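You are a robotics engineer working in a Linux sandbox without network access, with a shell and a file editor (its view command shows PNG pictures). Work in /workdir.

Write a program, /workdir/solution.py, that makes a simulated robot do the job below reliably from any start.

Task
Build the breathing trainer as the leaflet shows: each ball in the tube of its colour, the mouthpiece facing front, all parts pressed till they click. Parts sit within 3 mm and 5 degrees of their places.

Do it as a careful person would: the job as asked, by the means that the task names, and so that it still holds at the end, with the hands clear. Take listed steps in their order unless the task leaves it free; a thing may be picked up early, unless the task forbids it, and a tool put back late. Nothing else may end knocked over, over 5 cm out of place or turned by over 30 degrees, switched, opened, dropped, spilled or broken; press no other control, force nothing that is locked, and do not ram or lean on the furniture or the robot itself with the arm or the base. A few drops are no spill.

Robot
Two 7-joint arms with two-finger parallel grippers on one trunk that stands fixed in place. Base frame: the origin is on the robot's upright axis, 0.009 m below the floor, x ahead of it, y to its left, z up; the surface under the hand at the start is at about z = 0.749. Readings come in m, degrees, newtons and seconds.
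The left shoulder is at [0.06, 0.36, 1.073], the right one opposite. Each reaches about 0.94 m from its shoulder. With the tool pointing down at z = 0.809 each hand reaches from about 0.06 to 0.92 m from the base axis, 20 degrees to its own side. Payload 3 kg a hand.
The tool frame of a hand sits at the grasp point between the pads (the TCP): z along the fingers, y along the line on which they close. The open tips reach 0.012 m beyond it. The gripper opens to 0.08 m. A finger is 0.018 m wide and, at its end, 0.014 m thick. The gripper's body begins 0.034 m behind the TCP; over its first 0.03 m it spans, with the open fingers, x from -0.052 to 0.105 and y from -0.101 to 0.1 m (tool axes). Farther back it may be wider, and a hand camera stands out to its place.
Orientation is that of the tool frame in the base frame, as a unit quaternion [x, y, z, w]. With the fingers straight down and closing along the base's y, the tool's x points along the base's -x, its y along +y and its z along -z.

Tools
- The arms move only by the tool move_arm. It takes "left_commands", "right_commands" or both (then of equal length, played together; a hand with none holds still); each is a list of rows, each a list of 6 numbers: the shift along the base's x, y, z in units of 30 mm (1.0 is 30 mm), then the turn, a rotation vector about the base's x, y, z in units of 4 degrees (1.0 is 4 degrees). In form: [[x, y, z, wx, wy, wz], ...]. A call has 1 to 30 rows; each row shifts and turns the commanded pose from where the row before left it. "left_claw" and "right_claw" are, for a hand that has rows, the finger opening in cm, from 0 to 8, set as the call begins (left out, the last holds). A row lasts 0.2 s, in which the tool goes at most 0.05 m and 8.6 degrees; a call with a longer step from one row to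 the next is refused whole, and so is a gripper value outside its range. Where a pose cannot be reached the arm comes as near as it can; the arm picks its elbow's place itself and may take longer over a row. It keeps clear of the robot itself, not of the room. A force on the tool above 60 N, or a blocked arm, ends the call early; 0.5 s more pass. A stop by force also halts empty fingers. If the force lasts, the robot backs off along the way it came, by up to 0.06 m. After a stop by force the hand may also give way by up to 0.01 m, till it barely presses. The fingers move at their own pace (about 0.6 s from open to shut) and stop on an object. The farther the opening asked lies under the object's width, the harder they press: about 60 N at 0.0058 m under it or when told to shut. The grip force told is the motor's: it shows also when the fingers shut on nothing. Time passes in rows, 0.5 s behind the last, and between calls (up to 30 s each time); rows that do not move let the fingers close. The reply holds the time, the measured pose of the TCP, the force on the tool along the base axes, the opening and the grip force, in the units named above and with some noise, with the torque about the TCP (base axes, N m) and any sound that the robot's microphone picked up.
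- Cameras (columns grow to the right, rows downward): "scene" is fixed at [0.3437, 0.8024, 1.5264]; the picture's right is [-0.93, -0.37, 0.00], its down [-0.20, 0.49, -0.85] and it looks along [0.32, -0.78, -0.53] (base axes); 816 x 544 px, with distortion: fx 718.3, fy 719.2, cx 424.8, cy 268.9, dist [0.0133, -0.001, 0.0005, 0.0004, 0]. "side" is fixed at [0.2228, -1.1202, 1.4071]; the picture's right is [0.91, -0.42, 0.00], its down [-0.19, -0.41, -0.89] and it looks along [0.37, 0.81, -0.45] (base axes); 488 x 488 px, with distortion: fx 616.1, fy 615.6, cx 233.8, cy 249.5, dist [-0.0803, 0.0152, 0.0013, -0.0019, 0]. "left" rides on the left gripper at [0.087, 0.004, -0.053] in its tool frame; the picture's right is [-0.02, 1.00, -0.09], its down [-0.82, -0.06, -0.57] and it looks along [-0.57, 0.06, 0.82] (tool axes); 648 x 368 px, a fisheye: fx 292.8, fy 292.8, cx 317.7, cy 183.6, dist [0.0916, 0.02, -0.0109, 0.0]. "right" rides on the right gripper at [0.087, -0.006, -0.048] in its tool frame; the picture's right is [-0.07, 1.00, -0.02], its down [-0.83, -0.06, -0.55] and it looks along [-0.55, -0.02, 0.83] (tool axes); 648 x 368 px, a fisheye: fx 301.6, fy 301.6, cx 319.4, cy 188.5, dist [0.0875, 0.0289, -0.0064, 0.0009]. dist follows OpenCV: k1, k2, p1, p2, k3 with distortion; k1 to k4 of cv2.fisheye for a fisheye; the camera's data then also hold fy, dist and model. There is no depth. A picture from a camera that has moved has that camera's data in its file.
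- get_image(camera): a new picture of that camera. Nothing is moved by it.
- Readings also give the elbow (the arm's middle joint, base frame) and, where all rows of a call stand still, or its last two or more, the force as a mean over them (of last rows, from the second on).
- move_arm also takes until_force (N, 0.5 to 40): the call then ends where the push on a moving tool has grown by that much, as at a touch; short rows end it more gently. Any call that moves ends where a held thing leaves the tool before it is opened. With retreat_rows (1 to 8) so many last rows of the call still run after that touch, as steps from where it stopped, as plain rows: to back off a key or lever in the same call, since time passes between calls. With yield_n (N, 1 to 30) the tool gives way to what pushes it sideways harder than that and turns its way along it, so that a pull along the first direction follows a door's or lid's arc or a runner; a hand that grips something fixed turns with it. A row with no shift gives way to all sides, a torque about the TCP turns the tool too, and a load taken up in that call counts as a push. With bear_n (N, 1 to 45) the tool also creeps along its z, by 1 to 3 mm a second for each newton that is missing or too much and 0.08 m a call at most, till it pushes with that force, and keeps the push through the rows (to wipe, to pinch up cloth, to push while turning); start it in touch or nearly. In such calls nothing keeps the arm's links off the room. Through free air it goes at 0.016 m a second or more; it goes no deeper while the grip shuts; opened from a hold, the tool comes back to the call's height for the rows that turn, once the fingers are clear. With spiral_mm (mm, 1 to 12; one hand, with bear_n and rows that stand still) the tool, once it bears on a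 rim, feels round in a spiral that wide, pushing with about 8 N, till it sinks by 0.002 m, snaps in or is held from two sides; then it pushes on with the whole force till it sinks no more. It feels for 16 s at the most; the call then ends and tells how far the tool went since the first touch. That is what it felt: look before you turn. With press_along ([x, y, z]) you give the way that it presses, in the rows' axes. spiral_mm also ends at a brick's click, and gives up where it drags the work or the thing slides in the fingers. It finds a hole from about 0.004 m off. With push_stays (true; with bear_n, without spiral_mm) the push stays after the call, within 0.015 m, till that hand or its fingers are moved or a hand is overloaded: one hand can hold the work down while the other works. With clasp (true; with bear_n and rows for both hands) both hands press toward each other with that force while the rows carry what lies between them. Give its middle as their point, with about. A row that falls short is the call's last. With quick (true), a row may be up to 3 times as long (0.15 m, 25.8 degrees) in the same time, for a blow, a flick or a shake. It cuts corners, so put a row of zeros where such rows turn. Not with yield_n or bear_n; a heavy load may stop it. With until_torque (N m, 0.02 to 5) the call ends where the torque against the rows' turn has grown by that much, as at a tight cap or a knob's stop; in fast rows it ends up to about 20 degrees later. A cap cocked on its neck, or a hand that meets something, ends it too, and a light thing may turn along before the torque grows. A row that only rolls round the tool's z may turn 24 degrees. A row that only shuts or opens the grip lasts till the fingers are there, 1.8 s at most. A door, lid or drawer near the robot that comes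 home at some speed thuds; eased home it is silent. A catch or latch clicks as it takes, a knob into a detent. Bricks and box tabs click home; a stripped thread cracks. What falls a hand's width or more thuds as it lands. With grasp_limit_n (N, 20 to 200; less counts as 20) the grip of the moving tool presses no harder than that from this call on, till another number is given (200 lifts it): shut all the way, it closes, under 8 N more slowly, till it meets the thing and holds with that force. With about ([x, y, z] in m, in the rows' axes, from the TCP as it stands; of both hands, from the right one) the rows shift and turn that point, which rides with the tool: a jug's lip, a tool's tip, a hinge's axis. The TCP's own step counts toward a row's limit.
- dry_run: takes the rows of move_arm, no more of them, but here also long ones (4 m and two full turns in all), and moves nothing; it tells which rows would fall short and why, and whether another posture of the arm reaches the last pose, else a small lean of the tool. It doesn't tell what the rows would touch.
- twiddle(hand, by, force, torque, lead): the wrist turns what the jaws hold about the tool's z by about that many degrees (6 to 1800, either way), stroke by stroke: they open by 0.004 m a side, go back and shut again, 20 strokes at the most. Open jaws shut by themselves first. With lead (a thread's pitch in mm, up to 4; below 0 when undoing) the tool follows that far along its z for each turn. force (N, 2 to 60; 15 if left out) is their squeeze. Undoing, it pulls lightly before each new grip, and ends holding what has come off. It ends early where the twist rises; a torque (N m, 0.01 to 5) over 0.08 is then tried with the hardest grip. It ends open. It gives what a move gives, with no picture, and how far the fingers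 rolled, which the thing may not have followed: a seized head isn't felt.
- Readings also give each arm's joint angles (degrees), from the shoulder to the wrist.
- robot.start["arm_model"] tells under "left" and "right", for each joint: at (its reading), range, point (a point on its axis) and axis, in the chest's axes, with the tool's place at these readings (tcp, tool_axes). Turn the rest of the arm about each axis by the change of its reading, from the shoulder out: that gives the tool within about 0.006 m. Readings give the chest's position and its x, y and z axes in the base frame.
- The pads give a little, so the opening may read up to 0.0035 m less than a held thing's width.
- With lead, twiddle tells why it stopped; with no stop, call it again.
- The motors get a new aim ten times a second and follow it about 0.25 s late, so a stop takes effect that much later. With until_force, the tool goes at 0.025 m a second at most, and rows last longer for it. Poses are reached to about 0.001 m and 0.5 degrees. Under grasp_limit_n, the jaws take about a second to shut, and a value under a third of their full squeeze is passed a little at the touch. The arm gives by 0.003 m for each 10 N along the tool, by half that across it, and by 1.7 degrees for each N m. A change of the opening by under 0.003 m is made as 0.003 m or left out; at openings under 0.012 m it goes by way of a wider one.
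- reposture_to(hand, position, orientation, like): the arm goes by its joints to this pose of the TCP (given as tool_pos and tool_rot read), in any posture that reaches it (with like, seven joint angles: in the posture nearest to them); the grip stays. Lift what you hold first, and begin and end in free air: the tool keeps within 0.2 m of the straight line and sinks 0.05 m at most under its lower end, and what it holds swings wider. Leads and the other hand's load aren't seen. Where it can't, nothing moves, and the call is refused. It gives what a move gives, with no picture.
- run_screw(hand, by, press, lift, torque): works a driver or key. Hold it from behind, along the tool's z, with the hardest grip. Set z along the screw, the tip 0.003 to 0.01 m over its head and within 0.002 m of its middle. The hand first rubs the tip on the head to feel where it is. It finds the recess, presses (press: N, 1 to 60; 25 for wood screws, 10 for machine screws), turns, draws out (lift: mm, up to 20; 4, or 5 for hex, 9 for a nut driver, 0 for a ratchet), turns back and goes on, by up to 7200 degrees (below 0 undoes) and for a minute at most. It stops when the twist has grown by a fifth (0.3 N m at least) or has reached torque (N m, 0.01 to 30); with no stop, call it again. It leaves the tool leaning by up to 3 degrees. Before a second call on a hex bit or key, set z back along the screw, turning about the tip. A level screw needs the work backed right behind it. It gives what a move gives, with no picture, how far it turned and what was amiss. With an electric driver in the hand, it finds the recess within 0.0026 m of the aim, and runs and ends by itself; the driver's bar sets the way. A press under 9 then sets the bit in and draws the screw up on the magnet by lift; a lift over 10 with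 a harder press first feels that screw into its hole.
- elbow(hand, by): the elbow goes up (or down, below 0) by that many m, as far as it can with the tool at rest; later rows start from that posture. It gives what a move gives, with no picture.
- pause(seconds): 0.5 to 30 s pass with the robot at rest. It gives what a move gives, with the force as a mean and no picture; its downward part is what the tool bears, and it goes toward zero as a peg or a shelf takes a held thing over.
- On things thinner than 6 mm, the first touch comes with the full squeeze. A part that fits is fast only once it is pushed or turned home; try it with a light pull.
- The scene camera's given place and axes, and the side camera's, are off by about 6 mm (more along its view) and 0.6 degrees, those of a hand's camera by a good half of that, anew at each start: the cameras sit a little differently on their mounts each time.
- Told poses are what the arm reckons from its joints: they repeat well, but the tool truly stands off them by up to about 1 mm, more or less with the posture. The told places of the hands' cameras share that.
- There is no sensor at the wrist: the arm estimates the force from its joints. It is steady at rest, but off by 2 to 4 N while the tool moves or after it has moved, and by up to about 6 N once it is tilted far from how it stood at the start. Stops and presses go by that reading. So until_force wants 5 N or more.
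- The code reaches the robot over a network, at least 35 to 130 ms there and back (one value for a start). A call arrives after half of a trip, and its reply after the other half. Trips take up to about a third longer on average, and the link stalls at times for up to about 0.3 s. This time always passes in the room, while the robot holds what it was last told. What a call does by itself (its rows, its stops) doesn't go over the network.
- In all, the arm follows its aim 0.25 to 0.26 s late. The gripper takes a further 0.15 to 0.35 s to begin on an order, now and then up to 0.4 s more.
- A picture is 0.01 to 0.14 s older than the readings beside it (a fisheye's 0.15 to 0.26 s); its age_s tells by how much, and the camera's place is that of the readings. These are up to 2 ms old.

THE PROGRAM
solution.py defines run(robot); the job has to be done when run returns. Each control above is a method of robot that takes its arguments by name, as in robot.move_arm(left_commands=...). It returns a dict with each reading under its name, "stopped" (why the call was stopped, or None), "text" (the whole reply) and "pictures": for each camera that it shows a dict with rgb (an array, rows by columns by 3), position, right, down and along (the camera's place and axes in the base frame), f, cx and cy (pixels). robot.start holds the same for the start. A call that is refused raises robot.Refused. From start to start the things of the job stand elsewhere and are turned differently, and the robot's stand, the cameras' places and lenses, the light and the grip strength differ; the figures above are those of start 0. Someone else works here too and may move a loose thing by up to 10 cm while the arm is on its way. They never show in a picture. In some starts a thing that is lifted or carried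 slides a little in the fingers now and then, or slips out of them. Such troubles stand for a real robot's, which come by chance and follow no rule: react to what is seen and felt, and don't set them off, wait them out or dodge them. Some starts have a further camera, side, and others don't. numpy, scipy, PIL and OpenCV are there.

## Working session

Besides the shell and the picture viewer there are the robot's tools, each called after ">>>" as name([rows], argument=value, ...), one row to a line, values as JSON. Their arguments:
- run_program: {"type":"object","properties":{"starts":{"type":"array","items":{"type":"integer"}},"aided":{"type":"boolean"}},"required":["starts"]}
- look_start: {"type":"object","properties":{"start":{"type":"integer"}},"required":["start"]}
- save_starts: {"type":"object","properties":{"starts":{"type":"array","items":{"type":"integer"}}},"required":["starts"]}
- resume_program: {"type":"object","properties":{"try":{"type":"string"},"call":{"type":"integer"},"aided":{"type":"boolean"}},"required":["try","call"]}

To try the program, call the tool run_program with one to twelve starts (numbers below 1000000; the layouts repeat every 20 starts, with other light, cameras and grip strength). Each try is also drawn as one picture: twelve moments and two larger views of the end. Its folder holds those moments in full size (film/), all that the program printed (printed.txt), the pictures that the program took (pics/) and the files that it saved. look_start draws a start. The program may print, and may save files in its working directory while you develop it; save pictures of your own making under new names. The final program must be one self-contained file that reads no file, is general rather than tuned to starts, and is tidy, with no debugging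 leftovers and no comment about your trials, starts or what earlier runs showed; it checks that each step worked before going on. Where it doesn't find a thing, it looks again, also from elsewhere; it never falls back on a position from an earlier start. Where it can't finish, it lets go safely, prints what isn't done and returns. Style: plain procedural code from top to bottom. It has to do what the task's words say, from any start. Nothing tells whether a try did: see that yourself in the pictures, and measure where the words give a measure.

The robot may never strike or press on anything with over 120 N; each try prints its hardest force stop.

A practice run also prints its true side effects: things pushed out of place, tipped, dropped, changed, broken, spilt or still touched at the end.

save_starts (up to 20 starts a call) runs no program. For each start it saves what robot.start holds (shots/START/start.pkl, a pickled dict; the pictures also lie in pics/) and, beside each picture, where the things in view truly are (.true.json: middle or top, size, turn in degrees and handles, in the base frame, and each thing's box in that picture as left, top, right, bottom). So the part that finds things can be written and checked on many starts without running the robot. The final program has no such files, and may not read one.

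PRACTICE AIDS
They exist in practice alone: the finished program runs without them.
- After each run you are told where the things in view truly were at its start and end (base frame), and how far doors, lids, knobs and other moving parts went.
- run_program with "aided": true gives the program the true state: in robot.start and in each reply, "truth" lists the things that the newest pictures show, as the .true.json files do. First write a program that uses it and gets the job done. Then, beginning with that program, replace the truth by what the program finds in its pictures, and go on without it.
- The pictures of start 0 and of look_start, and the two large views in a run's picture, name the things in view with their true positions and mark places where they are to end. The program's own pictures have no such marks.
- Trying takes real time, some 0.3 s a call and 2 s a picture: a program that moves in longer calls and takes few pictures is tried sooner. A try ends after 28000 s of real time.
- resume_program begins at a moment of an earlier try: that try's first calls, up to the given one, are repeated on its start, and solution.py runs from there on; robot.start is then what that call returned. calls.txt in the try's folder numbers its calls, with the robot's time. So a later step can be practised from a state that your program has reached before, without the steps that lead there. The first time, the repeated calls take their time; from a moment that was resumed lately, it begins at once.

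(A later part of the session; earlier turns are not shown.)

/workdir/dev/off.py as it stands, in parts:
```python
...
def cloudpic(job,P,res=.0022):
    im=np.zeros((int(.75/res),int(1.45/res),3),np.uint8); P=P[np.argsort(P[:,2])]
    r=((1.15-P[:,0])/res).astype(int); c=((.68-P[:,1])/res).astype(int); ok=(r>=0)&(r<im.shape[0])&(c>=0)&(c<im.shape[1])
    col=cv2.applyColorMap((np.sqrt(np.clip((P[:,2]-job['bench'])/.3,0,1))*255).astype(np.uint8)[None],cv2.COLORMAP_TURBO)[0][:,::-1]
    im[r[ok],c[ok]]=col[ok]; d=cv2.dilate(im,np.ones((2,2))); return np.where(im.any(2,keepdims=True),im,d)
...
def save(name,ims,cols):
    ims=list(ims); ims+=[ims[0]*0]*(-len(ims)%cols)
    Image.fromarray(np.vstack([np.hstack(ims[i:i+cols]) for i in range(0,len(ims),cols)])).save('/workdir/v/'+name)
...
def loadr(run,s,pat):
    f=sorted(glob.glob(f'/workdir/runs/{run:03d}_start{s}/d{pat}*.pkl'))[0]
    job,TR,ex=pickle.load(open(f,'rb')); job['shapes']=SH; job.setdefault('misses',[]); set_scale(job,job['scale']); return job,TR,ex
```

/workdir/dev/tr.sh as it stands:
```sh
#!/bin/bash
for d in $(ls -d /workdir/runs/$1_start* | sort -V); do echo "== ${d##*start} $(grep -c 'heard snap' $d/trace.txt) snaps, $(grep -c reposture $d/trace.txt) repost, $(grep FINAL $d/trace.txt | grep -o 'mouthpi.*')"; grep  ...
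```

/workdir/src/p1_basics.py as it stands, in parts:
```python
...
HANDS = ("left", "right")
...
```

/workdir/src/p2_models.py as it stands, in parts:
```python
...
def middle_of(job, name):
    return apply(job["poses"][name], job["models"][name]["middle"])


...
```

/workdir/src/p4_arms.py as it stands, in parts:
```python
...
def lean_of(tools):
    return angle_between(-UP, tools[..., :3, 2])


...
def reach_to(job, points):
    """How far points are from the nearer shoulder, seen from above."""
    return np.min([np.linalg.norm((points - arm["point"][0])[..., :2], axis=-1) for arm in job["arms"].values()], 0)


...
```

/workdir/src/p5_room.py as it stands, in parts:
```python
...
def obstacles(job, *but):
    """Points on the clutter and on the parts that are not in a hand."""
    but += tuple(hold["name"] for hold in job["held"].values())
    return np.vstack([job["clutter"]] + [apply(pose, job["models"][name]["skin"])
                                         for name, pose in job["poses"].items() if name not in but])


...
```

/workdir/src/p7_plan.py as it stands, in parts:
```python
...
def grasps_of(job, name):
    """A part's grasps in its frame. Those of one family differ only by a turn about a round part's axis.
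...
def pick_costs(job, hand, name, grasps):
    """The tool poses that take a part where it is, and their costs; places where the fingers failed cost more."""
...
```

>>> run_program(starts=[21,22,24,25,26,29,33,37,38,39], aided=true)

```text
start 21: the program ran to its end; ended at 1477 s after 913 calls; force stops 0; side effects: none; picture: runs/034_start21/film.png
truly, at the start (base frame, m): trainer base middle [0.593, 0.231, 0.809], turned 8.0 degrees; red ball middle [0.709, -0.132, 0.759], turned 155.0 degrees; yellow ball middle [0.793, 0.019, 0.769], turned -90.0 degrees; green ball middle [0.779, -0.021, 0.771], turned 127.0 degrees; red banded tube middle [0.715, 0.218, 0.803], turned -64.0 degrees; yellow banded tube middle [0.808, 0.267, 0.763], turned -142.0 degrees; green banded tube middle [0.787, 0.169, 0.803], turned -50.0 degrees; trainer top middle [0.704, 0.018, 0.757], turned 102.0 degrees; breath filter middle [0.774, -0.288, 0.773], turned 166.0 degrees; mouthpiece middle [0.711, -0.224, 0.761], turned -7.0 degrees; grooved post middle [0.66, 0.53, 0.84], turned -92.0 degrees; white dust cap middle [0.538, 0.393, 0.756], turned -75.0 degrees; blue dust cap middle [0.651, 0.427, 0.756], turned -109.0 degrees; blue eye cup middle [0.594, 0.54, 0.768], turned -41.0 degrees; grooved post middle [0.663, 0.603, 0.84], turned -92.0 degrees; picture plate middle [0.71, 0.564, 0.789], turned -92.0 degrees
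truly, at the end (base frame, m): trainer base middle [0.641, 0.015, 0.809], turned -90.0 degrees; red ball middle [0.656, 0.061, 0.77], turned -5.0 degrees; yellow ball middle [0.655, 0.015, 0.77], turned -180.0 degrees; green ball middle [0.656, -0.03, 0.77], turned 27.0 degrees; red banded tube middle [0.656, 0.061, 0.814], turned -114.0 degrees; yellow banded tube middle [0.656, 0.015, 0.814], turned 20.0 degrees; green banded tube middle [0.656, -0.03, 0.814], turned -120.0 degrees; trainer top middle [0.667, 0.015, 0.871], turned -90.0 degrees; breath filter middle [0.603, 0.015, 0.799], turned -105.0 degrees; mouthpiece middle [0.594, 0.015, 0.837], turned -90.0 degrees; grooved post middle [0.663, 0.603, 0.84], turned -92.0 degrees; grooved post middle [0.66, 0.53, 0.84], turned -92.0 degrees; blue eye cup middle [0.594, 0.54, 0.768], turned -41.0 degrees; picture plate middle [0.71, 0.564, 0.789], turned -92.0 degrees; small mirror middle [0.758, 0.562, 0.797], turned -92.0 degrees; slotted block middle [0.708, 0.564, 0.761], turned -92.0 degrees
truly, parts that move: brown carton left bottom flap turns from 90 (shut) to 0 (open) degrees: 0 at the start, 0 to 0 on the way, 0 at the end; brown carton front bottom flap turns from 90 (shut) to 0 (open) degrees: 0 at the start, 0 to 0 on the way, 0 at the end
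The breathing trainer is built.

start 22: the program ran to its end; ended at 1535 s after 949 calls; force stops 0; side effects: none; picture: runs/034_start22/film.png
truly, at the start (base frame, m): 
truly, at the end (base frame, m): 
The breathing trainer is built.

start 24: the program ran to its end; ended at 1232 s after 820 calls; force stops 0; side effects: none; picture: runs/034_start24/film.png
truly, at the start (base frame, m): trainer base middle [0.768, -0.063, 0.811], turned -2.0 degrees; red ball middle [0.777, -0.279, 0.77], turned 6.0 degrees; yellow ball middle [0.763, -0.321, 0.77], turned -135.0 degrees; green ball middle [0.749, -0.364, 0.77], turned -42.0 degrees; red banded tube middle [0.622, -0.007, 0.806], turned -77.0 degrees; yellow banded tube middle [0.806, 0.081, 0.765], turned -98.0 degrees; green banded tube middle [0.846, 0.184, 0.806], turned -129.0 degrees; trainer top middle [0.644, 0.127, 0.759], turned 62.0 degrees; breath filter middle [0.572, -0.231, 0.775], turned 164.0 degrees; mouthpiece middle [0.582, -0.289, 0.777], turned -66.0 degrees; white dust cap middle [0.616, 0.324, 0.757], turned -69.0 degrees; cold pack box middle [0.675, -0.497, 0.767], turned -96.0 degrees; ball holder middle [0.763, -0.321, 0.755], turned -108.0 degrees; burn gel box middle [0.561, -0.546, 0.764], turned -43.0 degrees; blue dust cap middle [0.694, 0.362, 0.757], turned -154.0 degrees; grooved post middle [0.784, 0.378, 0.842], turned -120.0 degrees
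truly, at the end (base frame, m): trainer base middle [0.639, -0.061, 0.811], turned -90.0 degrees; red ball middle [0.654, -0.015, 0.771], turned -5.0 degrees; yellow ball middle [0.654, -0.061, 0.771], turned 95.0 degrees; green ball middle [0.654, -0.107, 0.771], turned -23.0 degrees; red banded tube middle [0.654, -0.015, 0.817], turned 175.0 degrees; yellow banded tube middle [0.654, -0.061, 0.817], turned -11.0 degrees; green banded tube middle [0.654, -0.108, 0.817], turned -60.0 degrees; trainer top middle [0.665, -0.061, 0.874], turned -90.0 degrees; breath filter middle [0.6, -0.061, 0.801], turned -177.0 degrees; mouthpiece middle [0.59, -0.061, 0.84], turned -90.0 degrees; burn gel box middle [0.561, -0.546, 0.764], turned -43.0 degrees; top sign middle [0.668, 0.614, 0.77], turned -103.0 degrees; brown carton left bottom flap middle [0.641, -0.665, 0.757], turned to 0.0 degrees (shut 90.0, open 0.0); brown carton front bottom flap middle [0.617, -0.69, 0.751], turned to 0.0 degrees (shut 90.0, open 0.0); cold pack box middle [0.675, -0.497, 0.767], turned -96.0 degrees; blue eye cup middle [0.67, 0.468, 0.768], turned -120.0 degrees
truly, parts that move: brown carton left bottom flap turns from 90 (shut) to 0 (open) degrees: 0 at the start, 0 to 0 on the way, 0 at the end; brown carton front bottom flap turns from 90 (shut) to 0 (open) degrees: 0 at the start, 0 to 0 on the way, 0 at the end; brown carton left wall turns from 90 (shut) to 0 (open) degrees: 2 at the start, 2 to 2 on the way, 2 at the end
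The breathing trainer is built.

start 25: the program ran to its end; ended at 1532 s after 930 calls; force stops 0; side effects: none; picture: runs/034_start25/film.png
truly, at the start (base frame, m): trainer base middle [0.765, 0.047, 0.794], turned -86.0 degrees; red ball middle [0.794, -0.173, 0.756], turned -3.0 degrees; yellow ball middle [0.806, -0.215, 0.756], turned -153.0 degrees; green ball middle [0.782, -0.13, 0.756], turned 98.0 degrees; red banded tube middle [0.644, -0.126, 0.751], turned -73.0 degrees; yellow banded tube middle [0.769, 0.193, 0.751], turned 33.0 degrees; green banded tube middle [0.586, 0.051, 0.751], turned 117.0 degrees; trainer top middle [0.579, 0.238, 0.746], turned 30.0 degrees; breath filter middle [0.871, 0.059, 0.761], turned 51.0 degrees; mouthpiece middle [0.657, -0.24, 0.762], turned 5.0 degrees; ball holder middle [0.794, -0.173, 0.743], turned -74.0 degrees; burn gel box middle [0.709, -0.43, 0.752], turned -100.0 degrees; white dust cap middle [0.515, 0.322, 0.745], turned -116.0 degrees; grooved post middle [0.726, 0.448, 0.826], turned -93.0 degrees; blue eye cup middle [0.523, 0.439, 0.757], turned -43.0 degrees; blue dust cap middle [0.627, 0.457, 0.745], turned -79.0 degrees
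truly, at the end (base frame, m): trainer base middle [0.629, 0.046, 0.794], turned -98.0 degrees; red ball middle [0.648, 0.087, 0.757], turned 48.0 degrees; yellow ball middle [0.642, 0.044, 0.757], turned -121.0 degrees; green ball middle [0.636, 0.002, 0.757], turned 39.0 degrees; red banded tube middle [0.648, 0.086, 0.799], turned -69.0 degrees; yellow banded tube middle [0.642, 0.044, 0.799], turned 2.0 degrees; green banded tube middle [0.636, 0.002, 0.799], turned -118.0 degrees; trainer top middle [0.652, 0.043, 0.852], turned -98.0 degrees; breath filter middle [0.593, 0.051, 0.784], turned 104.0 degrees; mouthpiece middle [0.585, 0.052, 0.82], turned -98.0 degrees; grooved post middle [0.73, 0.519, 0.826], turned -93.0 degrees; top sign middle [0.494, 0.659, 0.761], turned -33.0 degrees; white eye cup middle [0.575, 0.512, 0.757], turned -91.0 degrees; grooved post middle [0.726, 0.448, 0.826], turned -93.0 degrees; blue eye cup middle [0.523, 0.439, 0.757], turned -43.0 degrees; blue dust cap middle [0.627, 0.457, 0.745], turned -79.0 degrees
truly, parts that move: brown carton front bottom flap turns from 90 (shut) to 0 (open) degrees: 0 at the start, 0 to 0 on the way, 0 at the end; brown carton left bottom flap turns from 90 (shut) to 0 (open) degrees: 0 at the start, 0 to 0 on the way, 0 at the end; brown carton back bottom flap turns from 90 (shut) to 0 (open) degrees: 0 at the start, 0 to 0 on the way, 0 at the end
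The breathing trainer is built.

start 26: the program ran to its end; ended at 1433 s after 921 calls; force stops 0; side effects: none; picture: runs/034_start26/film.png
truly, at the start (base frame, m): trainer base middle [0.806, -0.146, 0.804], turned 12.0 degrees; red ball middle [0.723, -0.327, 0.768], turned 93.0 degrees; yellow ball middle [0.75, -0.305, 0.768], turned -7.0 degrees; green ball middle [0.732, -0.377, 0.765], turned -83.0 degrees; red banded tube middle [0.687, 0.063, 0.76], turned -29.0 degrees; yellow banded tube middle [0.659, -0.094, 0.799], turned -77.0 degrees; green banded tube middle [0.829, -0.026, 0.799], turned -85.0 degrees; trainer top middle [0.588, -0.168, 0.755], turned 18.0 degrees; breath filter middle [0.66, 0.009, 0.77], turned -109.0 degrees; mouthpiece middle [0.592, -0.327, 0.759], turned -84.0 degrees; white dust cap middle [0.571, 0.252, 0.753], turned -97.0 degrees; blue eye cup middle [0.558, 0.343, 0.764], turned -126.0 degrees; blue dust cap middle [0.632, 0.316, 0.753], turned -135.0 degrees; grooved post middle [0.778, 0.262, 0.83], turned -133.0 degrees; ball holder middle [0.744, -0.332, 0.751], turned -105.0 degrees; grooved post middle [0.824, 0.312, 0.83], turned -133.0 degrees
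truly, at the end (base frame, m): trainer base middle [0.641, 0.03, 0.804], turned -90.0 degrees; red ball middle [0.655, 0.074, 0.766], turned -87.0 degrees; yellow ball middle [0.655, 0.03, 0.766], turned 83.0 degrees; green ball middle [0.655, -0.013, 0.766], turned 77.0 degrees; red banded tube middle [0.655, 0.074, 0.809], turned 75.0 degrees; yellow banded tube middle [0.655, 0.03, 0.809], turned 2.0 degrees; green banded tube middle [0.656, -0.014, 0.809], turned -25.0 degrees; trainer top middle [0.666, 0.03, 0.864], turned -90.0 degrees; breath filter middle [0.604, 0.03, 0.795], turned -138.0 degrees; mouthpiece middle [0.596, 0.03, 0.831], turned -89.0 degrees; burn gel box middle [0.544, -0.573, 0.762], turned -69.0 degrees; top sign middle [0.611, 0.514, 0.767], turned -81.0 degrees; cold pack box middle [0.693, -0.551, 0.764], turned 126.0 degrees; brown carton left bottom flap middle [0.64, -0.784, 0.754], turned to 0.0 degrees (shut 90.0, open 0.0); station base middle [0.771, 0.666, 0.762], turned -106.0 degrees; white eye cup middle [0.708, 0.427, 0.764], turned -104.0 degrees
truly, parts that move: brown carton left bottom flap turns from 90 (shut) to 0 (open) degrees: 0 at the start, 0 to 0 on the way, 0 at the end; brown carton front bottom flap turns from 90 (shut) to 0 (open) degrees: 0 at the start, 0 to 0 on the way, 0 at the end
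The breathing trainer is built.

start 29: the program ran to its end; ended at 1374 s after 868 calls; force stops 0; side effects: none; picture: runs/034_start29/film.png
truly, at the start (base frame, m): trainer base middle [0.748, -0.188, 0.802], turned -103.0 degrees; red ball middle [0.746, -0.434, 0.77], turned 10.0 degrees; yellow ball middle [0.778, -0.346, 0.767], turned 98.0 degrees; green ball middle [0.767, -0.388, 0.767], turned -105.0 degrees; red banded tube middle [0.616, -0.102, 0.761], turned 14.0 degrees; yellow banded tube middle [0.741, 0.125, 0.761], turned 32.0 degrees; green banded tube middle [0.726, -0.078, 0.797], turned -110.0 degrees; trainer top middle [0.829, -0.017, 0.756], turned -87.0 degrees; breath filter middle [0.642, -0.456, 0.77], turned -177.0 degrees; mouthpiece middle [0.547, -0.498, 0.772], turned 153.0 degrees; white dust cap middle [0.694, 0.187, 0.755], turned -143.0 degrees; blue eye cup middle [0.631, 0.311, 0.767], turned -149.0 degrees; blue dust cap middle [0.693, 0.274, 0.755], turned -117.0 degrees
truly, at the end (base frame, m): trainer base middle [0.635, -0.012, 0.802], turned -91.0 degrees; red ball middle [0.649, 0.027, 0.767], turned -50.0 degrees; yellow ball middle [0.647, -0.013, 0.767], turned 56.0 degrees; green ball middle [0.646, -0.053, 0.767], turned -35.0 degrees; red banded tube middle [0.649, 0.028, 0.807], turned 64.0 degrees; yellow banded tube middle [0.648, -0.013, 0.807], turned 0.0 degrees; green banded tube middle [0.647, -0.053, 0.807], turned 168.0 degrees; trainer top middle [0.657, -0.013, 0.857], turned -92.0 degrees; breath filter middle [0.601, -0.011, 0.793], turned -28.0 degrees; mouthpiece middle [0.593, -0.011, 0.827], turned -90.0 degrees; burn gel box middle [0.61, -0.676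, 0.763], turned -44.0 degrees; cold pack box middle [0.708, -0.585, 0.767], turned -87.0 degrees; eye pad box middle [0.724, 0.666, 0.778], turned -101.0 degrees; eye pad box middle [0.706, 0.748, 0.778], turned -85.0 degrees; top sign middle [0.752, 0.493, 0.772], turned -96.0 degrees; brown carton left bottom flap middle [0.572, -0.827, 0.756], turned to 0.0 degrees (shut 90.0, open 0.0)
truly, parts that move: brown carton left bottom flap turns from 90 (shut) to 0 (open) degrees: 0 at the start, 0 to 0 on the way, 0 at the end; brown carton left wall turns from 90 (shut) to 0 (open) degrees: 2 at the start, 2 to 2 on the way, 2 at the end
The breathing trainer is built.

start 33: the program ran to its end; ended at 1781 s after 1142 calls; force stops 0; side effects: none; picture: runs/034_start33/film.png
truly, at the start (base frame, m): trainer base middle [0.726, 0.086, 0.801], turned -72.0 degrees; red ball middle [0.782, -0.09, 0.761], turned 19.0 degrees; yellow ball middle [0.81, -0.177, 0.761], turned -93.0 degrees; green ball middle [0.796, -0.133, 0.761], turned -44.0 degrees; red banded tube middle [0.812, 0.371, 0.757], turned 94.0 degrees; yellow banded tube middle [0.732, 0.326, 0.796], turned -66.0 degrees; green banded tube middle [0.833, 0.197, 0.757], turned 119.0 degrees; trainer top middle [0.639, -0.039, 0.751], turned 117.0 degrees; breath filter middle [0.712, -0.222, 0.766], turned -53.0 degrees; mouthpiece middle [0.883, -0.029, 0.768], turned -88.0 degrees; blue dust cap middle [0.633, 0.434, 0.749], turned -136.0 degrees; burn gel box middle [0.727, -0.339, 0.758], turned -109.0 degrees; grooved post middle [0.73, 0.575, 0.833], turned -137.0 degrees; white dust cap middle [0.531, 0.503, 0.749], turned -49.0 degrees; ball holder middle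 [0.796, -0.133, 0.748], turned -72.0 degrees; small mirror middle [0.822, 0.529, 0.791], turned -137.0 degrees
truly, at the end (base frame, m): trainer base middle [0.641, 0.0, 0.801], turned -90.0 degrees; red ball middle [0.656, 0.044, 0.763], turned 119.0 degrees; yellow ball middle [0.655, 0.0, 0.763], turned 96.0 degrees; green ball middle [0.655, -0.044, 0.763], turned -124.0 degrees; red banded tube middle [0.656, 0.044, 0.806], turned 62.0 degrees; yellow banded tube middle [0.655, 0.0, 0.806], turned -6.0 degrees; green banded tube middle [0.655, -0.045, 0.806], turned 50.0 degrees; trainer top middle [0.666, -0.001, 0.861], turned -90.0 degrees; breath filter middle [0.604, 0.0, 0.791], turned 67.0 degrees; mouthpiece middle [0.883, -0.029, 0.768], turned -88.0 degrees; ball holder middle [0.795, -0.133, 0.748], turned -72.0 degrees; cold pack box middle [0.86, -0.33, 0.799], turned -8.0 degrees; foil blanket box middle [0.96, -0.337, 0.756], turned -107.0 degrees; burn gel box middle [0.727, -0.339, 0.758], turned -109.0 degrees; grooved post middle [0.73, 0.575, 0.833], turned -137.0 degrees; blue eye cup middle [0.589, 0.564, 0.761], turned -33.0 degrees
truly, parts that move: brown carton right bottom flap turns from 90 (shut) to 0 (open) degrees: -0 at the start, -0 to -0 on the way, -0 at the end; brown carton back bottom flap turns from 90 (shut) to 0 (open) degrees: 0 at the start, 0 to 0 on the way, 0 at the end; brown carton back wall turns from 90 (shut) to 0 (open) degrees: 178 at the start, 178 to 178 on the way, 178 at the end; brown carton front bottom flap turns from 90 (shut) to 0 (open) degrees: 0 at the start, 0 to 0 on the way, 0 at the end; brown carton left bottom flap turns from 90 (shut) to 0 (open) degrees: 0 at the start, 0 to 0 on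 the way, 0 at the end
Setback: the green tube is no longer where it was.
Setback: the left hand was stopped on its way.
Setback: there is no way to get at the mouthpiece.
Setback: there is no way to get at the mouthpiece.
Setback: there is no way to get at the mouthpiece.
Setback: there is no way to get at the mouthpiece.
Setback: there is no way to get at the mouthpiece.
Setback: there is no way to get at the mouthpiece.
Setback: there is no way to get at the mouthpiece.
Setback: there is no way to get at the mouthpiece.
Setback: there is no way to get at the mouthpiece.
ABORTED

start 37: the program ran to its end; ended at 1221 s after 787 calls; force stops 0; side effects: none; picture: runs/034_start37/film.png
truly, at the start (base frame, m): trainer base middle [0.713, -0.136, 0.792], turned -112.0 degrees; red ball middle [0.764, -0.377, 0.753], turned 13.0 degrees; yellow ball middle [0.694, -0.314, 0.753], turned -132.0 degrees; green ball middle [0.703, -0.339, 0.756], turned -9.0 degrees; red banded tube middle [0.805, 0.026, 0.787], turned -136.0 degrees; yellow banded tube middle [0.764, 0.1, 0.787], turned -108.0 degrees; green banded tube middle [0.709, 0.016, 0.748], turned -37.0 degrees; trainer top middle [0.509, -0.386, 0.742], turned -80.0 degrees; breath filter middle [0.617, -0.4, 0.758], turned -173.0 degrees; mouthpiece middle [0.57, 0.038, 0.759], turned -121.0 degrees; grooved post middle [0.819, 0.23, 0.825], turned -63.0 degrees; grooved post middle [0.786, 0.296, 0.825], turned -63.0 degrees; blue dust cap middle [0.663, 0.247, 0.742], turned -46.0 degrees; white dust cap middle [0.589, 0.261, 0.742], turned -64.0 degrees; picture plate middle [0.846, 0.285, 0.774], turned -63.0 degrees; blue eye cup middle [0.688, 0.349, 0.755], turned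 -72.0 degrees
truly, at the end (base frame, m): trainer base middle [0.643, -0.094, 0.792], turned -89.0 degrees; red ball middle [0.658, -0.05, 0.754], turned -17.0 degrees; yellow ball middle [0.658, -0.094, 0.754], turned 180.0 degrees; green ball middle [0.659, -0.138, 0.754], turned -77.0 degrees; red banded tube middle [0.657, -0.05, 0.797], turned 145.0 degrees; yellow banded tube middle [0.658, -0.094, 0.797], turned -167.0 degrees; green banded tube middle [0.658, -0.138, 0.797], turned -70.0 degrees; trainer top middle [0.668, -0.094, 0.853], turned -89.0 degrees; breath filter middle [0.606, -0.095, 0.782], turned 108.0 degrees; mouthpiece middle [0.598, -0.095, 0.819], turned -90.0 degrees; top sign middle [0.631, 0.611, 0.756], turned -111.0 degrees; burn gel box middle [0.534, -0.629, 0.748], turned -130.0 degrees; cold pack box middle [0.645, -0.615, 0.75], turned -100.0 degrees; eye pad box middle [0.695, 0.697, 0.763], turned -102.0 degrees; white eye cup middle [0.658, 0.423, 0.755], turned -138.0 degrees; eye pad box middle [0.679, 0.779, 0.763], turned -86.0 degrees
truly, parts that move: brown carton left bottom flap turns from 90 (shut) to 0 (open) degrees: 0 at the start, 0 to 0 on the way, 0 at the end; brown carton left wall turns from 90 (shut) to 0 (open) degrees: 2 at the start, 2 to 2 on the way, 2 at the end
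The breathing trainer is built.

start 38: the program ran to its end; ended at 1352 s after 849 calls; force stops 0; side effects: none; picture: runs/034_start38/film.png
truly, at the start (base frame, m): trainer base middle [0.628, 0.032, 0.786], turned 86.0 degrees; red ball middle [0.874, -0.332, 0.741], turned 4.0 degrees; yellow ball middle [0.777, -0.173, 0.751], turned 178.0 degrees; green ball middle [0.798, -0.199, 0.753], turned 99.0 degrees; red banded tube middle [0.706, 0.24, 0.781], turned -97.0 degrees; yellow banded tube middle [0.803, 0.016, 0.745], turned -6.0 degrees; green banded tube middle [0.742, 0.11, 0.781], turned -126.0 degrees; trainer top middle [0.796, 0.153, 0.739], turned 150.0 degrees; breath filter middle [0.658, -0.17, 0.754], turned 149.0 degrees; mouthpiece middle [0.713, -0.375, 0.743], turned -76.0 degrees; white dust cap middle [0.564, 0.371, 0.738], turned -67.0 degrees; blue dust cap middle [0.692, 0.326, 0.738], turned -64.0 degrees; blue eye cup middle [0.647, 0.418, 0.75], turned -78.0 degrees; grooved post middle [0.818, 0.343, 0.824], turned -88.0 degrees; ball holder middle [0.798, -0.209, 0.737], turned -59.0 degrees; burn gel box middle [0.644, -0.509, 0.745], turned -104.0 degrees
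truly, at the end (base frame, m): trainer base middle [0.639, -0.001, 0.786], turned -91.0 degrees; red ball middle [0.654, 0.041, 0.75], turned 63.0 degrees; yellow ball middle [0.652, -0.001, 0.75], turned 106.0 degrees; green ball middle [0.651, -0.043, 0.75], turned 68.0 degrees; red banded tube middle [0.654, 0.041, 0.791], turned 133.0 degrees; yellow banded tube middle [0.653, -0.001, 0.791], turned 179.0 degrees; green banded tube middle [0.652, -0.043, 0.791], turned -7.0 degrees; trainer top middle [0.662, -0.001, 0.843], turned -91.0 degrees; breath filter middle [0.604, 0.0, 0.777], turned -2.0 degrees; mouthpiece middle [0.596, 0.0, 0.812], turned -91.0 degrees; top sign middle [0.588, 0.595, 0.753], turned -98.0 degrees; white eye cup middle [0.649, 0.519, 0.75], turned -32.0 degrees; burn gel box middle [0.644, -0.509, 0.745], turned -104.0 degrees; eye pad box middle [0.6, 0.783, 0.759], turned -92.0 degrees; blue eye cup middle [0.647, 0.418, 0.75], turned -78.0 degrees; cold pack box middle [0.748, -0.525, 0.748], turned -89.0 degrees
truly, parts that move: brown carton left bottom flap turns from 90 (shut) to 0 (open) degrees: 0 at the start, 0 to 0 on the way, 0 at the end; brown carton front bottom flap turns from 90 (shut) to 0 (open) degrees: 0 at the start, 0 to 0 on the way, 0 at the end; brown carton left wall turns from 90 (shut) to 0 (open) degrees: 2 at the start, 2 to 2 on the way, 2 at the end
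The breathing trainer is built.

start 39: the program ran to its end; ended at 1421 s after 925 calls; force stops 0; side effects: none; picture: runs/034_start39/film.png
truly, at the start (base frame, m): trainer base middle [0.788, -0.05, 0.794], turned -39.0 degrees; red ball middle [0.752, -0.236, 0.756], turned -116.0 degrees; yellow ball middle [0.749, -0.277, 0.756], turned -148.0 degrees; green ball middle [0.755, -0.194, 0.756], turned -149.0 degrees; red banded tube middle [0.554, 0.108, 0.789], turned -75.0 degrees; yellow banded tube middle [0.793, 0.102, 0.789], turned -58.0 degrees; green banded tube middle [0.673, 0.113, 0.75], turned -40.0 degrees; trainer top middle [0.6, -0.099, 0.744], turned 176.0 degrees; breath filter middle [0.602, -0.017, 0.76], turned 179.0 degrees; mouthpiece middle [0.672, -0.286, 0.748], turned -34.0 degrees; blue dust cap middle [0.605, 0.293, 0.743], turned -54.0 degrees; white dust cap middle [0.526, 0.301, 0.743], turned -131.0 degrees; grooved post middle [0.739, 0.414, 0.828], turned -135.0 degrees; white eye cup middle [0.633, 0.459, 0.755], turned -88.0 degrees; blue eye cup middle [0.524, 0.462, 0.755], turned -116.0 degrees; grooved post middle [0.791, 0.466, 0.828], turned -135.0 degrees
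truly, at the end (base frame, m): trainer base middle [0.702, -0.046, 0.794], turned -89.0 degrees; red ball middle [0.716, -0.003, 0.756], turned -65.0 degrees; yellow ball middle [0.715, -0.047, 0.756], turned 113.0 degrees; green ball middle [0.716, -0.09, 0.756], turned 142.0 degrees; red banded tube middle [0.716, -0.002, 0.799], turned -155.0 degrees; yellow banded tube middle [0.716, -0.046, 0.799], turned -78.0 degrees; green banded tube middle [0.717, -0.09, 0.799], turned -99.0 degrees; trainer top middle [0.726, -0.046, 0.854], turned -90.0 degrees; breath filter middle [0.665, -0.047, 0.784], turned -91.0 degrees; mouthpiece middle [0.657, -0.047, 0.821], turned -88.0 degrees; top sign middle [0.53, 0.588, 0.757], turned -73.0 degrees; burn gel box middle [0.634, -0.521, 0.752], turned -103.0 degrees; eye pad box middle [0.536, 0.754, 0.765], turned -90.0 degrees; blue eye cup middle [0.524, 0.462, 0.755], turned -116.0 degrees; white eye cup middle [0.633, 0.459, 0.755], turned -88.0 degrees; grooved post middle [0.739, 0.414, 0.828], turned -135.0 degrees
truly, parts that move: brown carton left bottom flap turns from 90 (shut) to 0 (open) degrees: 0 at the start, 0 to 0 on the way, 0 at the end; brown carton left wall turns from 90 (shut) to 0 (open) degrees: 2 at the start, 2 to 2 on the way, 2 at the end; brown carton left top flap turns from 90 (shut) to 0 (open) degrees: 0 at the start, 0 to 0 on the way, 0 at the end; brown carton front bottom flap turns from 90 (shut) to 0 (open) degrees: 0 at the start, 0 to 0 on the way, 0 at the end
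Setback: the filter is no longer where it was.
The breathing trainer is built.
```

```bash
cd /workdir; dev/tr.sh 034 | grep -v "mouthpiece NONE" | cut -c1-130 | uniq | head -60; grep -A14 "fit_part mouth" runs/034_start33/trace.txt | head -18 | cut -c1-150; grep survey runs/034_start33/trace.txt; sed -n '1,/^def call/p' src/p4_arms.py; sed -n '1,/^def obstacles/p' src/p5_room.py
```

```text
== 21 6 snaps, 2 repost, mouthpi(-0.1 -0.0 -0.5) tilt 0/0 yaw -90/-90
== 22 6 snaps, 1 repost, mouthpi(-0.1 0.2 -0.3) tilt 0/0 yaw -89/-89 age12
== 24 6 snaps, 3 repost, mouthpi(1.0 -0.0 -0.7) tilt 0/1 yaw -90/-90
== 25 6 snaps, 0 repost, mouthpi(0.2 0.2 0.1) tilt 0/0 yaw -98/-98
== 26 6 snaps, 2 repost, mouthpi(-0.5 -0.0 -0.5) tilt 0/1 yaw -90/-89
 285 dry right hand would fall short: row 15 (row 15: the arm is stretched; short by 0.006 m and 2.0 degrees; another posture of t
== 29 6 snaps, 0 repost, mouthpi(0.0 -0.3 -0.1) tilt 0/0 yaw -91/-90
 631 plan_route -> top NONE 
 641 plan_route -> top NONE 
== 33 5 snaps, 5 repost, 
 398 !! EXC in pick Setback('the green tube is no longer where it was') ['pick']
 674 stopped row 9 (left hand): the held thing left the tool; (692.9 180.8 776.8)
 837 !! EXC in make_room Setback('there is no way to get at the mouthpiece') ['make_room']
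 874 !! EXC in make_room Setback('there is no way to get at the mouthpiece') ['make_room']
 913 !! EXC in make_room Setback('there is no way to get at the mouthpiece') ['make_room']
 952 !! EXC in make_room Setback('there is no way to get at the mouthpiece') ['make_room']
 989 !! EXC in make_room Setback('there is no way to get at the mouthpiece') ['make_room']
1028 !! EXC in make_room Setback('there is no way to get at the mouthpiece') ['make_room']
1065 !! EXC in make_room Setback('there is no way to get at the mouthpiece') ['make_room']
1104 !! EXC in make_room Setback('there is no way to get at the mouthpiece') ['make_room']
1141 !! EXC in make_room Setback('there is no way to get at the mouthpiece') ['make_room']
== 37 6 snaps, 0 repost, mouthpi(-0.8 0.2 0.1) tilt 0/0 yaw -89/-90
== 38 6 snaps, 2 repost, mouthpi(-0.2 -0.2 0.3) tilt 0/0 yaw -91/-91
== 39 6 snaps, 0 repost, mouthpi(-0.5 0.2 -0.5) tilt 0/1 yaw -89/-88
 673 !! EXC in pick Setback('the filter is no longer where it was') ['pick']
 816 fit_part mouthpiece
 827  inspect -> mouthpiece 0.69 at (892.6 -27.8 741.5) tilt 0 err(0.5 0.8 -0.2) tilt 0/0 yaw -88/-88 
 827  plan_route -> mouthpiece NONE 
 827  stand_up mouthpiece
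 827  move_aside mouthpiece
 837   inspect -> mouthpiece 0.69 at (892.8 -28.2 741.8) tilt 0 err(0.7 0.5 0.1) tilt 0/0 yaw -88/-88 
 837   plan_route -> mouthpiece NONE 
 837  make_room mouthpiece
 837   !! EXC in make_room Setback('there is no way to get at the mouthpiece') ['make_room']
 837 free_hands 
 854 inspect -> base 0.64 at (640.6 -0.0 742.3) tilt 0 err(-0.3 -0.1 0.1) tilt 0/0 yaw -91/-90 [5s]
 854 fit_part mouthpiece
 864  inspect -> mouthpiece 0.69 at (892.5 -27.9 741.7) tilt 0 err(0.4 0.7 -0.1) tilt 0/0 yaw -88/-88 
 864  plan_route -> mouthpiece NONE 
 864  stand_up mouthpiece
 864  move_aside mouthpiece
 874   inspect -> mouthpiece 0.71 at (892.3 -28.0 741.8) tilt 0 err(0.2 0.7 0.1) tilt 0/0 yaw -88/-88 
 874   plan_route -> mouthpiece NONE 
 192 survey -> scale 1.022/1.029 ('red', 'yellow', 'green') err(-0.3 -0.5 -0.1) tilt 0/0 yaw -73/-72 missing [] [50s]


# ---------------------------------------------------------------- arm kinematics

def read_arm(start, hand):
    arm = {key: np.array(value, float) for key, value in start["arm_model"][hand].items()}
    chest = frame(np.array(start["chest axes"]).T, start["chest position"])
    arm["point"] = apply(chest, arm["point"])
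    arm["axis"] = unit(arm["axis"] @ chest[:3, :3].T)
    arm["tool"] = chest @ frame(arm["tool_axes"].T, arm["tcp"])
    arm["low"], arm["high"] = arm["range"][:, 0] + 4.0, arm["range"][:, 1] - 4.0
    arm["low"][3] = 32.0  # the elbow is stretched here
    return arm


def forward(arm, joints):
    """Tool poses, joint axes and joint points for rows of joint angles."""
    rotation, offset = np.tile(np.eye(3), (len(joints), 1, 1)), np.zeros((len(joints), 3))
    axes, points = [], []
    for axis, point, angle in zip(arm["axis"], arm["point"], np.radians(joints - arm["at"]).T):
        axes.append(rotation @ axis)
        points.append(rotation @ point + offset)
        cross, angle = np.cross(np.eye(3), axis), angle[:, None, None]
        rotation = rotation @ (np.eye(3) + np.sin(angle) * cross + (1 - np.cos(angle)) * (cross @ cross))
        offset = points[-1] - rotation @ point
    moved = np.tile(np.eye(4), (len(joints), 1, 1))
    moved[:, :3, :3], moved[:, :3, 3] = rotation, offset
    return moved @ arm["tool"], np.stack(axes, 1), np.stack(points, 1)


def lean_of(tools):
    return angle_between(-UP, tools[..., :3, 2])


def yaw_of(tools):
    """The turn about the vertical that is left when a tool's lean is taken back."""
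    lean = unit(np.cross(-UP, tools[..., :3, 2])) * lean_of(tools)[..., None]
    return heading(-(turn(lean, -1.0) @ tools[..., :3, :3])[..., 0])


def tool_rotation(yaw, pitch=0.0):
    """Fingers down and the camera looking toward yaw; pitch swings the fingers that way."""
    return turn(UP, yaw) @ turn(EY, -pitch) @ FINGERS_DOWN


def shoulder_to_wrist(arm, tools):
    return tools[..., :3, 3] - 0.207 * tools[..., :3, 2] - arm["point"][0]


def reach_to(job, points):
    """How far points are from the nearer shoulder, seen from above."""
    return np.min([np.linalg.norm((points - arm["point"][0])[..., :2], axis=-1) for arm in job["arms"].values()], 0)


def inverse(job, hand, tools):
    """Elbow-up joint angles for tool poses, and each posture's strain (inf where out of reach)."""
    arm, tools = job["arms"][hand], np.reshape(tools, (-1, 4, 4))
    joints, strain = np.tile([0.0, 30, 0, 95, 0, 55, 0], (len(tools), 1)), np.full(len(tools), np.inf)
    near = np.linalg.norm(shoulder_to_wrist(arm, tools), axis=1) < 0.81
    if not near.any():
        return joints, strain
    goal, q = tools[near], joints[near]
    bearing = heading(shoulder_to_wrist(arm, goal))
    q[:, 0] = -SIDE[hand] * bearing
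    q[:, 6] = wrap(SIDE[hand] * (yaw_of(goal) - bearing) + 45) - 45
    for k in range(36):
        q = np.clip(q, arm["low"], arm["high"])
        now, axes, points = forward(arm, q)
        twist = Rotation.from_matrix(goal[:, :3, :3] @ now[:, :3, :3].transpose(0, 2, 1)).as_rotvec()
        error = np.hstack([goal[:, :3, 3] - now[:, :3, 3], 0.3 * twist])
        columns = np.concatenate([np.cross(axes, now[:, None, :3, 3] - points), 0.3 * axes], 2)
        pull = (columns @ error[..., None])[..., 0]
        free = ~(((q <= arm["low"]) & (pull < 0)) | ((q >= arm["high"]) & (pull > 0)))
        columns = columns * free[..., None]
        rows = columns.transpose(0, 2, 1)
        relax = -np.radians(q) * [0, 0, 0.3, 0, 0.1, 0, 0] * (k < 20)
        wanted = error[..., None] - rows @ relax[..., None]
        step = relax + (columns @ np.linalg.solve(rows @ columns + 2e-4 * np.eye(6), wanted))[..., 0]
        q = q + np.degrees(step / np.maximum(1, np.abs(step).max(1, keepdims=True) / 0.35))
    room = np.minimum(q - arm["low"], arm["high"] - q)
    effort = (ramp(room, 25, 0) ** 2).sum(1) + ramp(np.abs(q[:, 4]), 60, 150) + ramp(np.abs(q[:, 2]), 40, 90)
    reached = (np.linalg.norm(error, axis=1) < 0.0008) & (points[:, 3, 2] > arm["point"][0, 2] - 0.09)
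    joints[near], strain[near] = q, np.where(reached, effort, np.inf)
    return joints, strain


# ---------------------------------------------------------------- robot calls

def call(job, control, **arguments):


# ---------------------------------------------------------------- room for the hand

FINGER_BOXES = 6
FINGER_TIP = 0.012


def hand_boxes(job, hand, width):
    """Lower and upper corners of boxes that cover the hand, in its tool frame; the fingers come first."""
    inner = 500 * width
    finger = [((-9, inner, -10), (9, inner + 14, 1000 * FINGER_TIP)),
              ((-10, inner + 2, -24), (10, inner + 21, -10)),
              ((-11, inner + 2, -40), (11, inner + 27, -24))]
    finger += [((x0, -y1, z0), (x1, -y0, z1)) for (x0, y0, z0), (x1, y1, z1) in finger]
    lens = 1000 * job["lenses"][hand][:3, 3]
    body = [((-21, -102, -70), (21, 102, -37)),
            ((-31, -104, -110), (31, 104, -70)),
            ((-52, -20, -76), (-21, 20, -34)),
            (lens - (17, 16, 9), lens + (17, 16, 9)),
            (lens - (9, 16, 17), lens + (9, 16, 17)),
            ((21, -12, -100), (80, 12, -52)),
            ((-55, -55, -200), (55, 55, -110))]
    boxes = np.array(finger + body) / 1000
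    return boxes[:, 0], boxes[:, 1]


def stereo_points(job, views):
    """Points on textured surfaces in the first picture's camera frame, from pictures a few centimetres apart."""
    u, v = np.meshgrid(np.arange(-262, 262) / 250, np.arange(-154, 154) / 250)
    angle, eye = np.hypot(u, v), camera_pose(job, views[0])
    rays = np.dstack([u * np.sinc(angle / np.pi), v * np.sinc(angle / np.pi), np.cos(angle)])
    few_rays = cv2.resize(rays, None, fx=0.25, fy=0.25, interpolation=cv2.INTER_AREA)
    roots = [np.sqrt(view["rgb"].astype(np.float32) + 10) for view in views]
    details = [cv2.GaussianBlur(root, (0, 0), 0.8) - cv2.GaussianBlur(root, (0, 0), 2.5) for root in roots]

    def laid_on_rays(k, nearness):
        pixels = project(job, views[k], apply(eye, few_rays / nearness)).astype(np.float32)
        return cv2.remap(details[k], cv2.resize(pixels, None, fx=4, fy=4), None, cv2.INTER_LINEAR)

    def energy(image):
        return cv2.blur(image * image, (7, 7))[::2, ::2].sum(2)

    first, levels = laid_on_rays(0, 1.0), np.arange(0.05, 8.5, 0.07)
    costs = np.array([sum(energy(laid_on_rays(k, level) - first) for k in range(1, len(views))) for level in levels])
    best, least = costs.argmin(0), costs.min(0)
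    rival = np.where(np.abs(np.arange(len(levels))[:, None, None] - best) > 3, costs, np.inf).min(0)
    own = (first[::2, ::2] ** 2).sum(2)
    sure = ((least < 0.8 * energy(first)) & (rival > 2 * least) & (best > 15) & (best < len(levels) - 1)
            & (own > 0.7 * energy(first)) & (own > 8 * np.median(own)))
    before, here, after = (costs[(best[sure] + k,) + np.nonzero(sure)] for k in (-1, 0, 1))
    nearness = levels[best[sure]] + 0.035 * (before - after) / (before - 2 * here + after + 1e-9)
    return rays[::2, ::2][sure] / nearness[:, None]


def thinned(points, spacing):
    return points[np.unique(np.round(points / spacing), axis=0, return_index=True)[1]]


def obstacles(job, *but):
```

```bash
cd /workdir && cat > /tmp/t.py <<'E'
exec(open('/workdir/dev/off.py').read())
job,TR,(n,g,m)=loadr(34,33,'0827_plan')
G=grasps_of(job,n)
def show(job,tag):
    for h in HANDS:
        T,c=pick_costs(job,h,n,G); ok=np.isfinite(c)
        print(tag,h,ok.sum(),(ok&G['firm']).sum(),c.min().round(1),lean_of(T[ok]).round()[:10])
show(job,'all')
show(dict(job,poses={n:job['poses'][n]}),'no trainer')
show(dict(job,clutter=job['clutter'][:1]),'no clutter')
show(dict(job,clutter=job['clutter'][:1],poses={n:job['poses'][n]}),'none')
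print(reach_to(job,middle_of(job,n)))
save('a.png',[cloudpic(job,obstacles(job))],1)
E
python /tmp/t.py
```

```text
all left 0 0 inf []
all right 0 0 inf []
no trainer left 0 0 inf []
no trainer right 3 0 1.4 [60. 50. 40.]
no clutter left 0 0 inf []
no clutter right 0 0 inf []
none left 0 0 inf []
none right 3 0 1.4 [60. 50. 40.]
0.887639497824113
```

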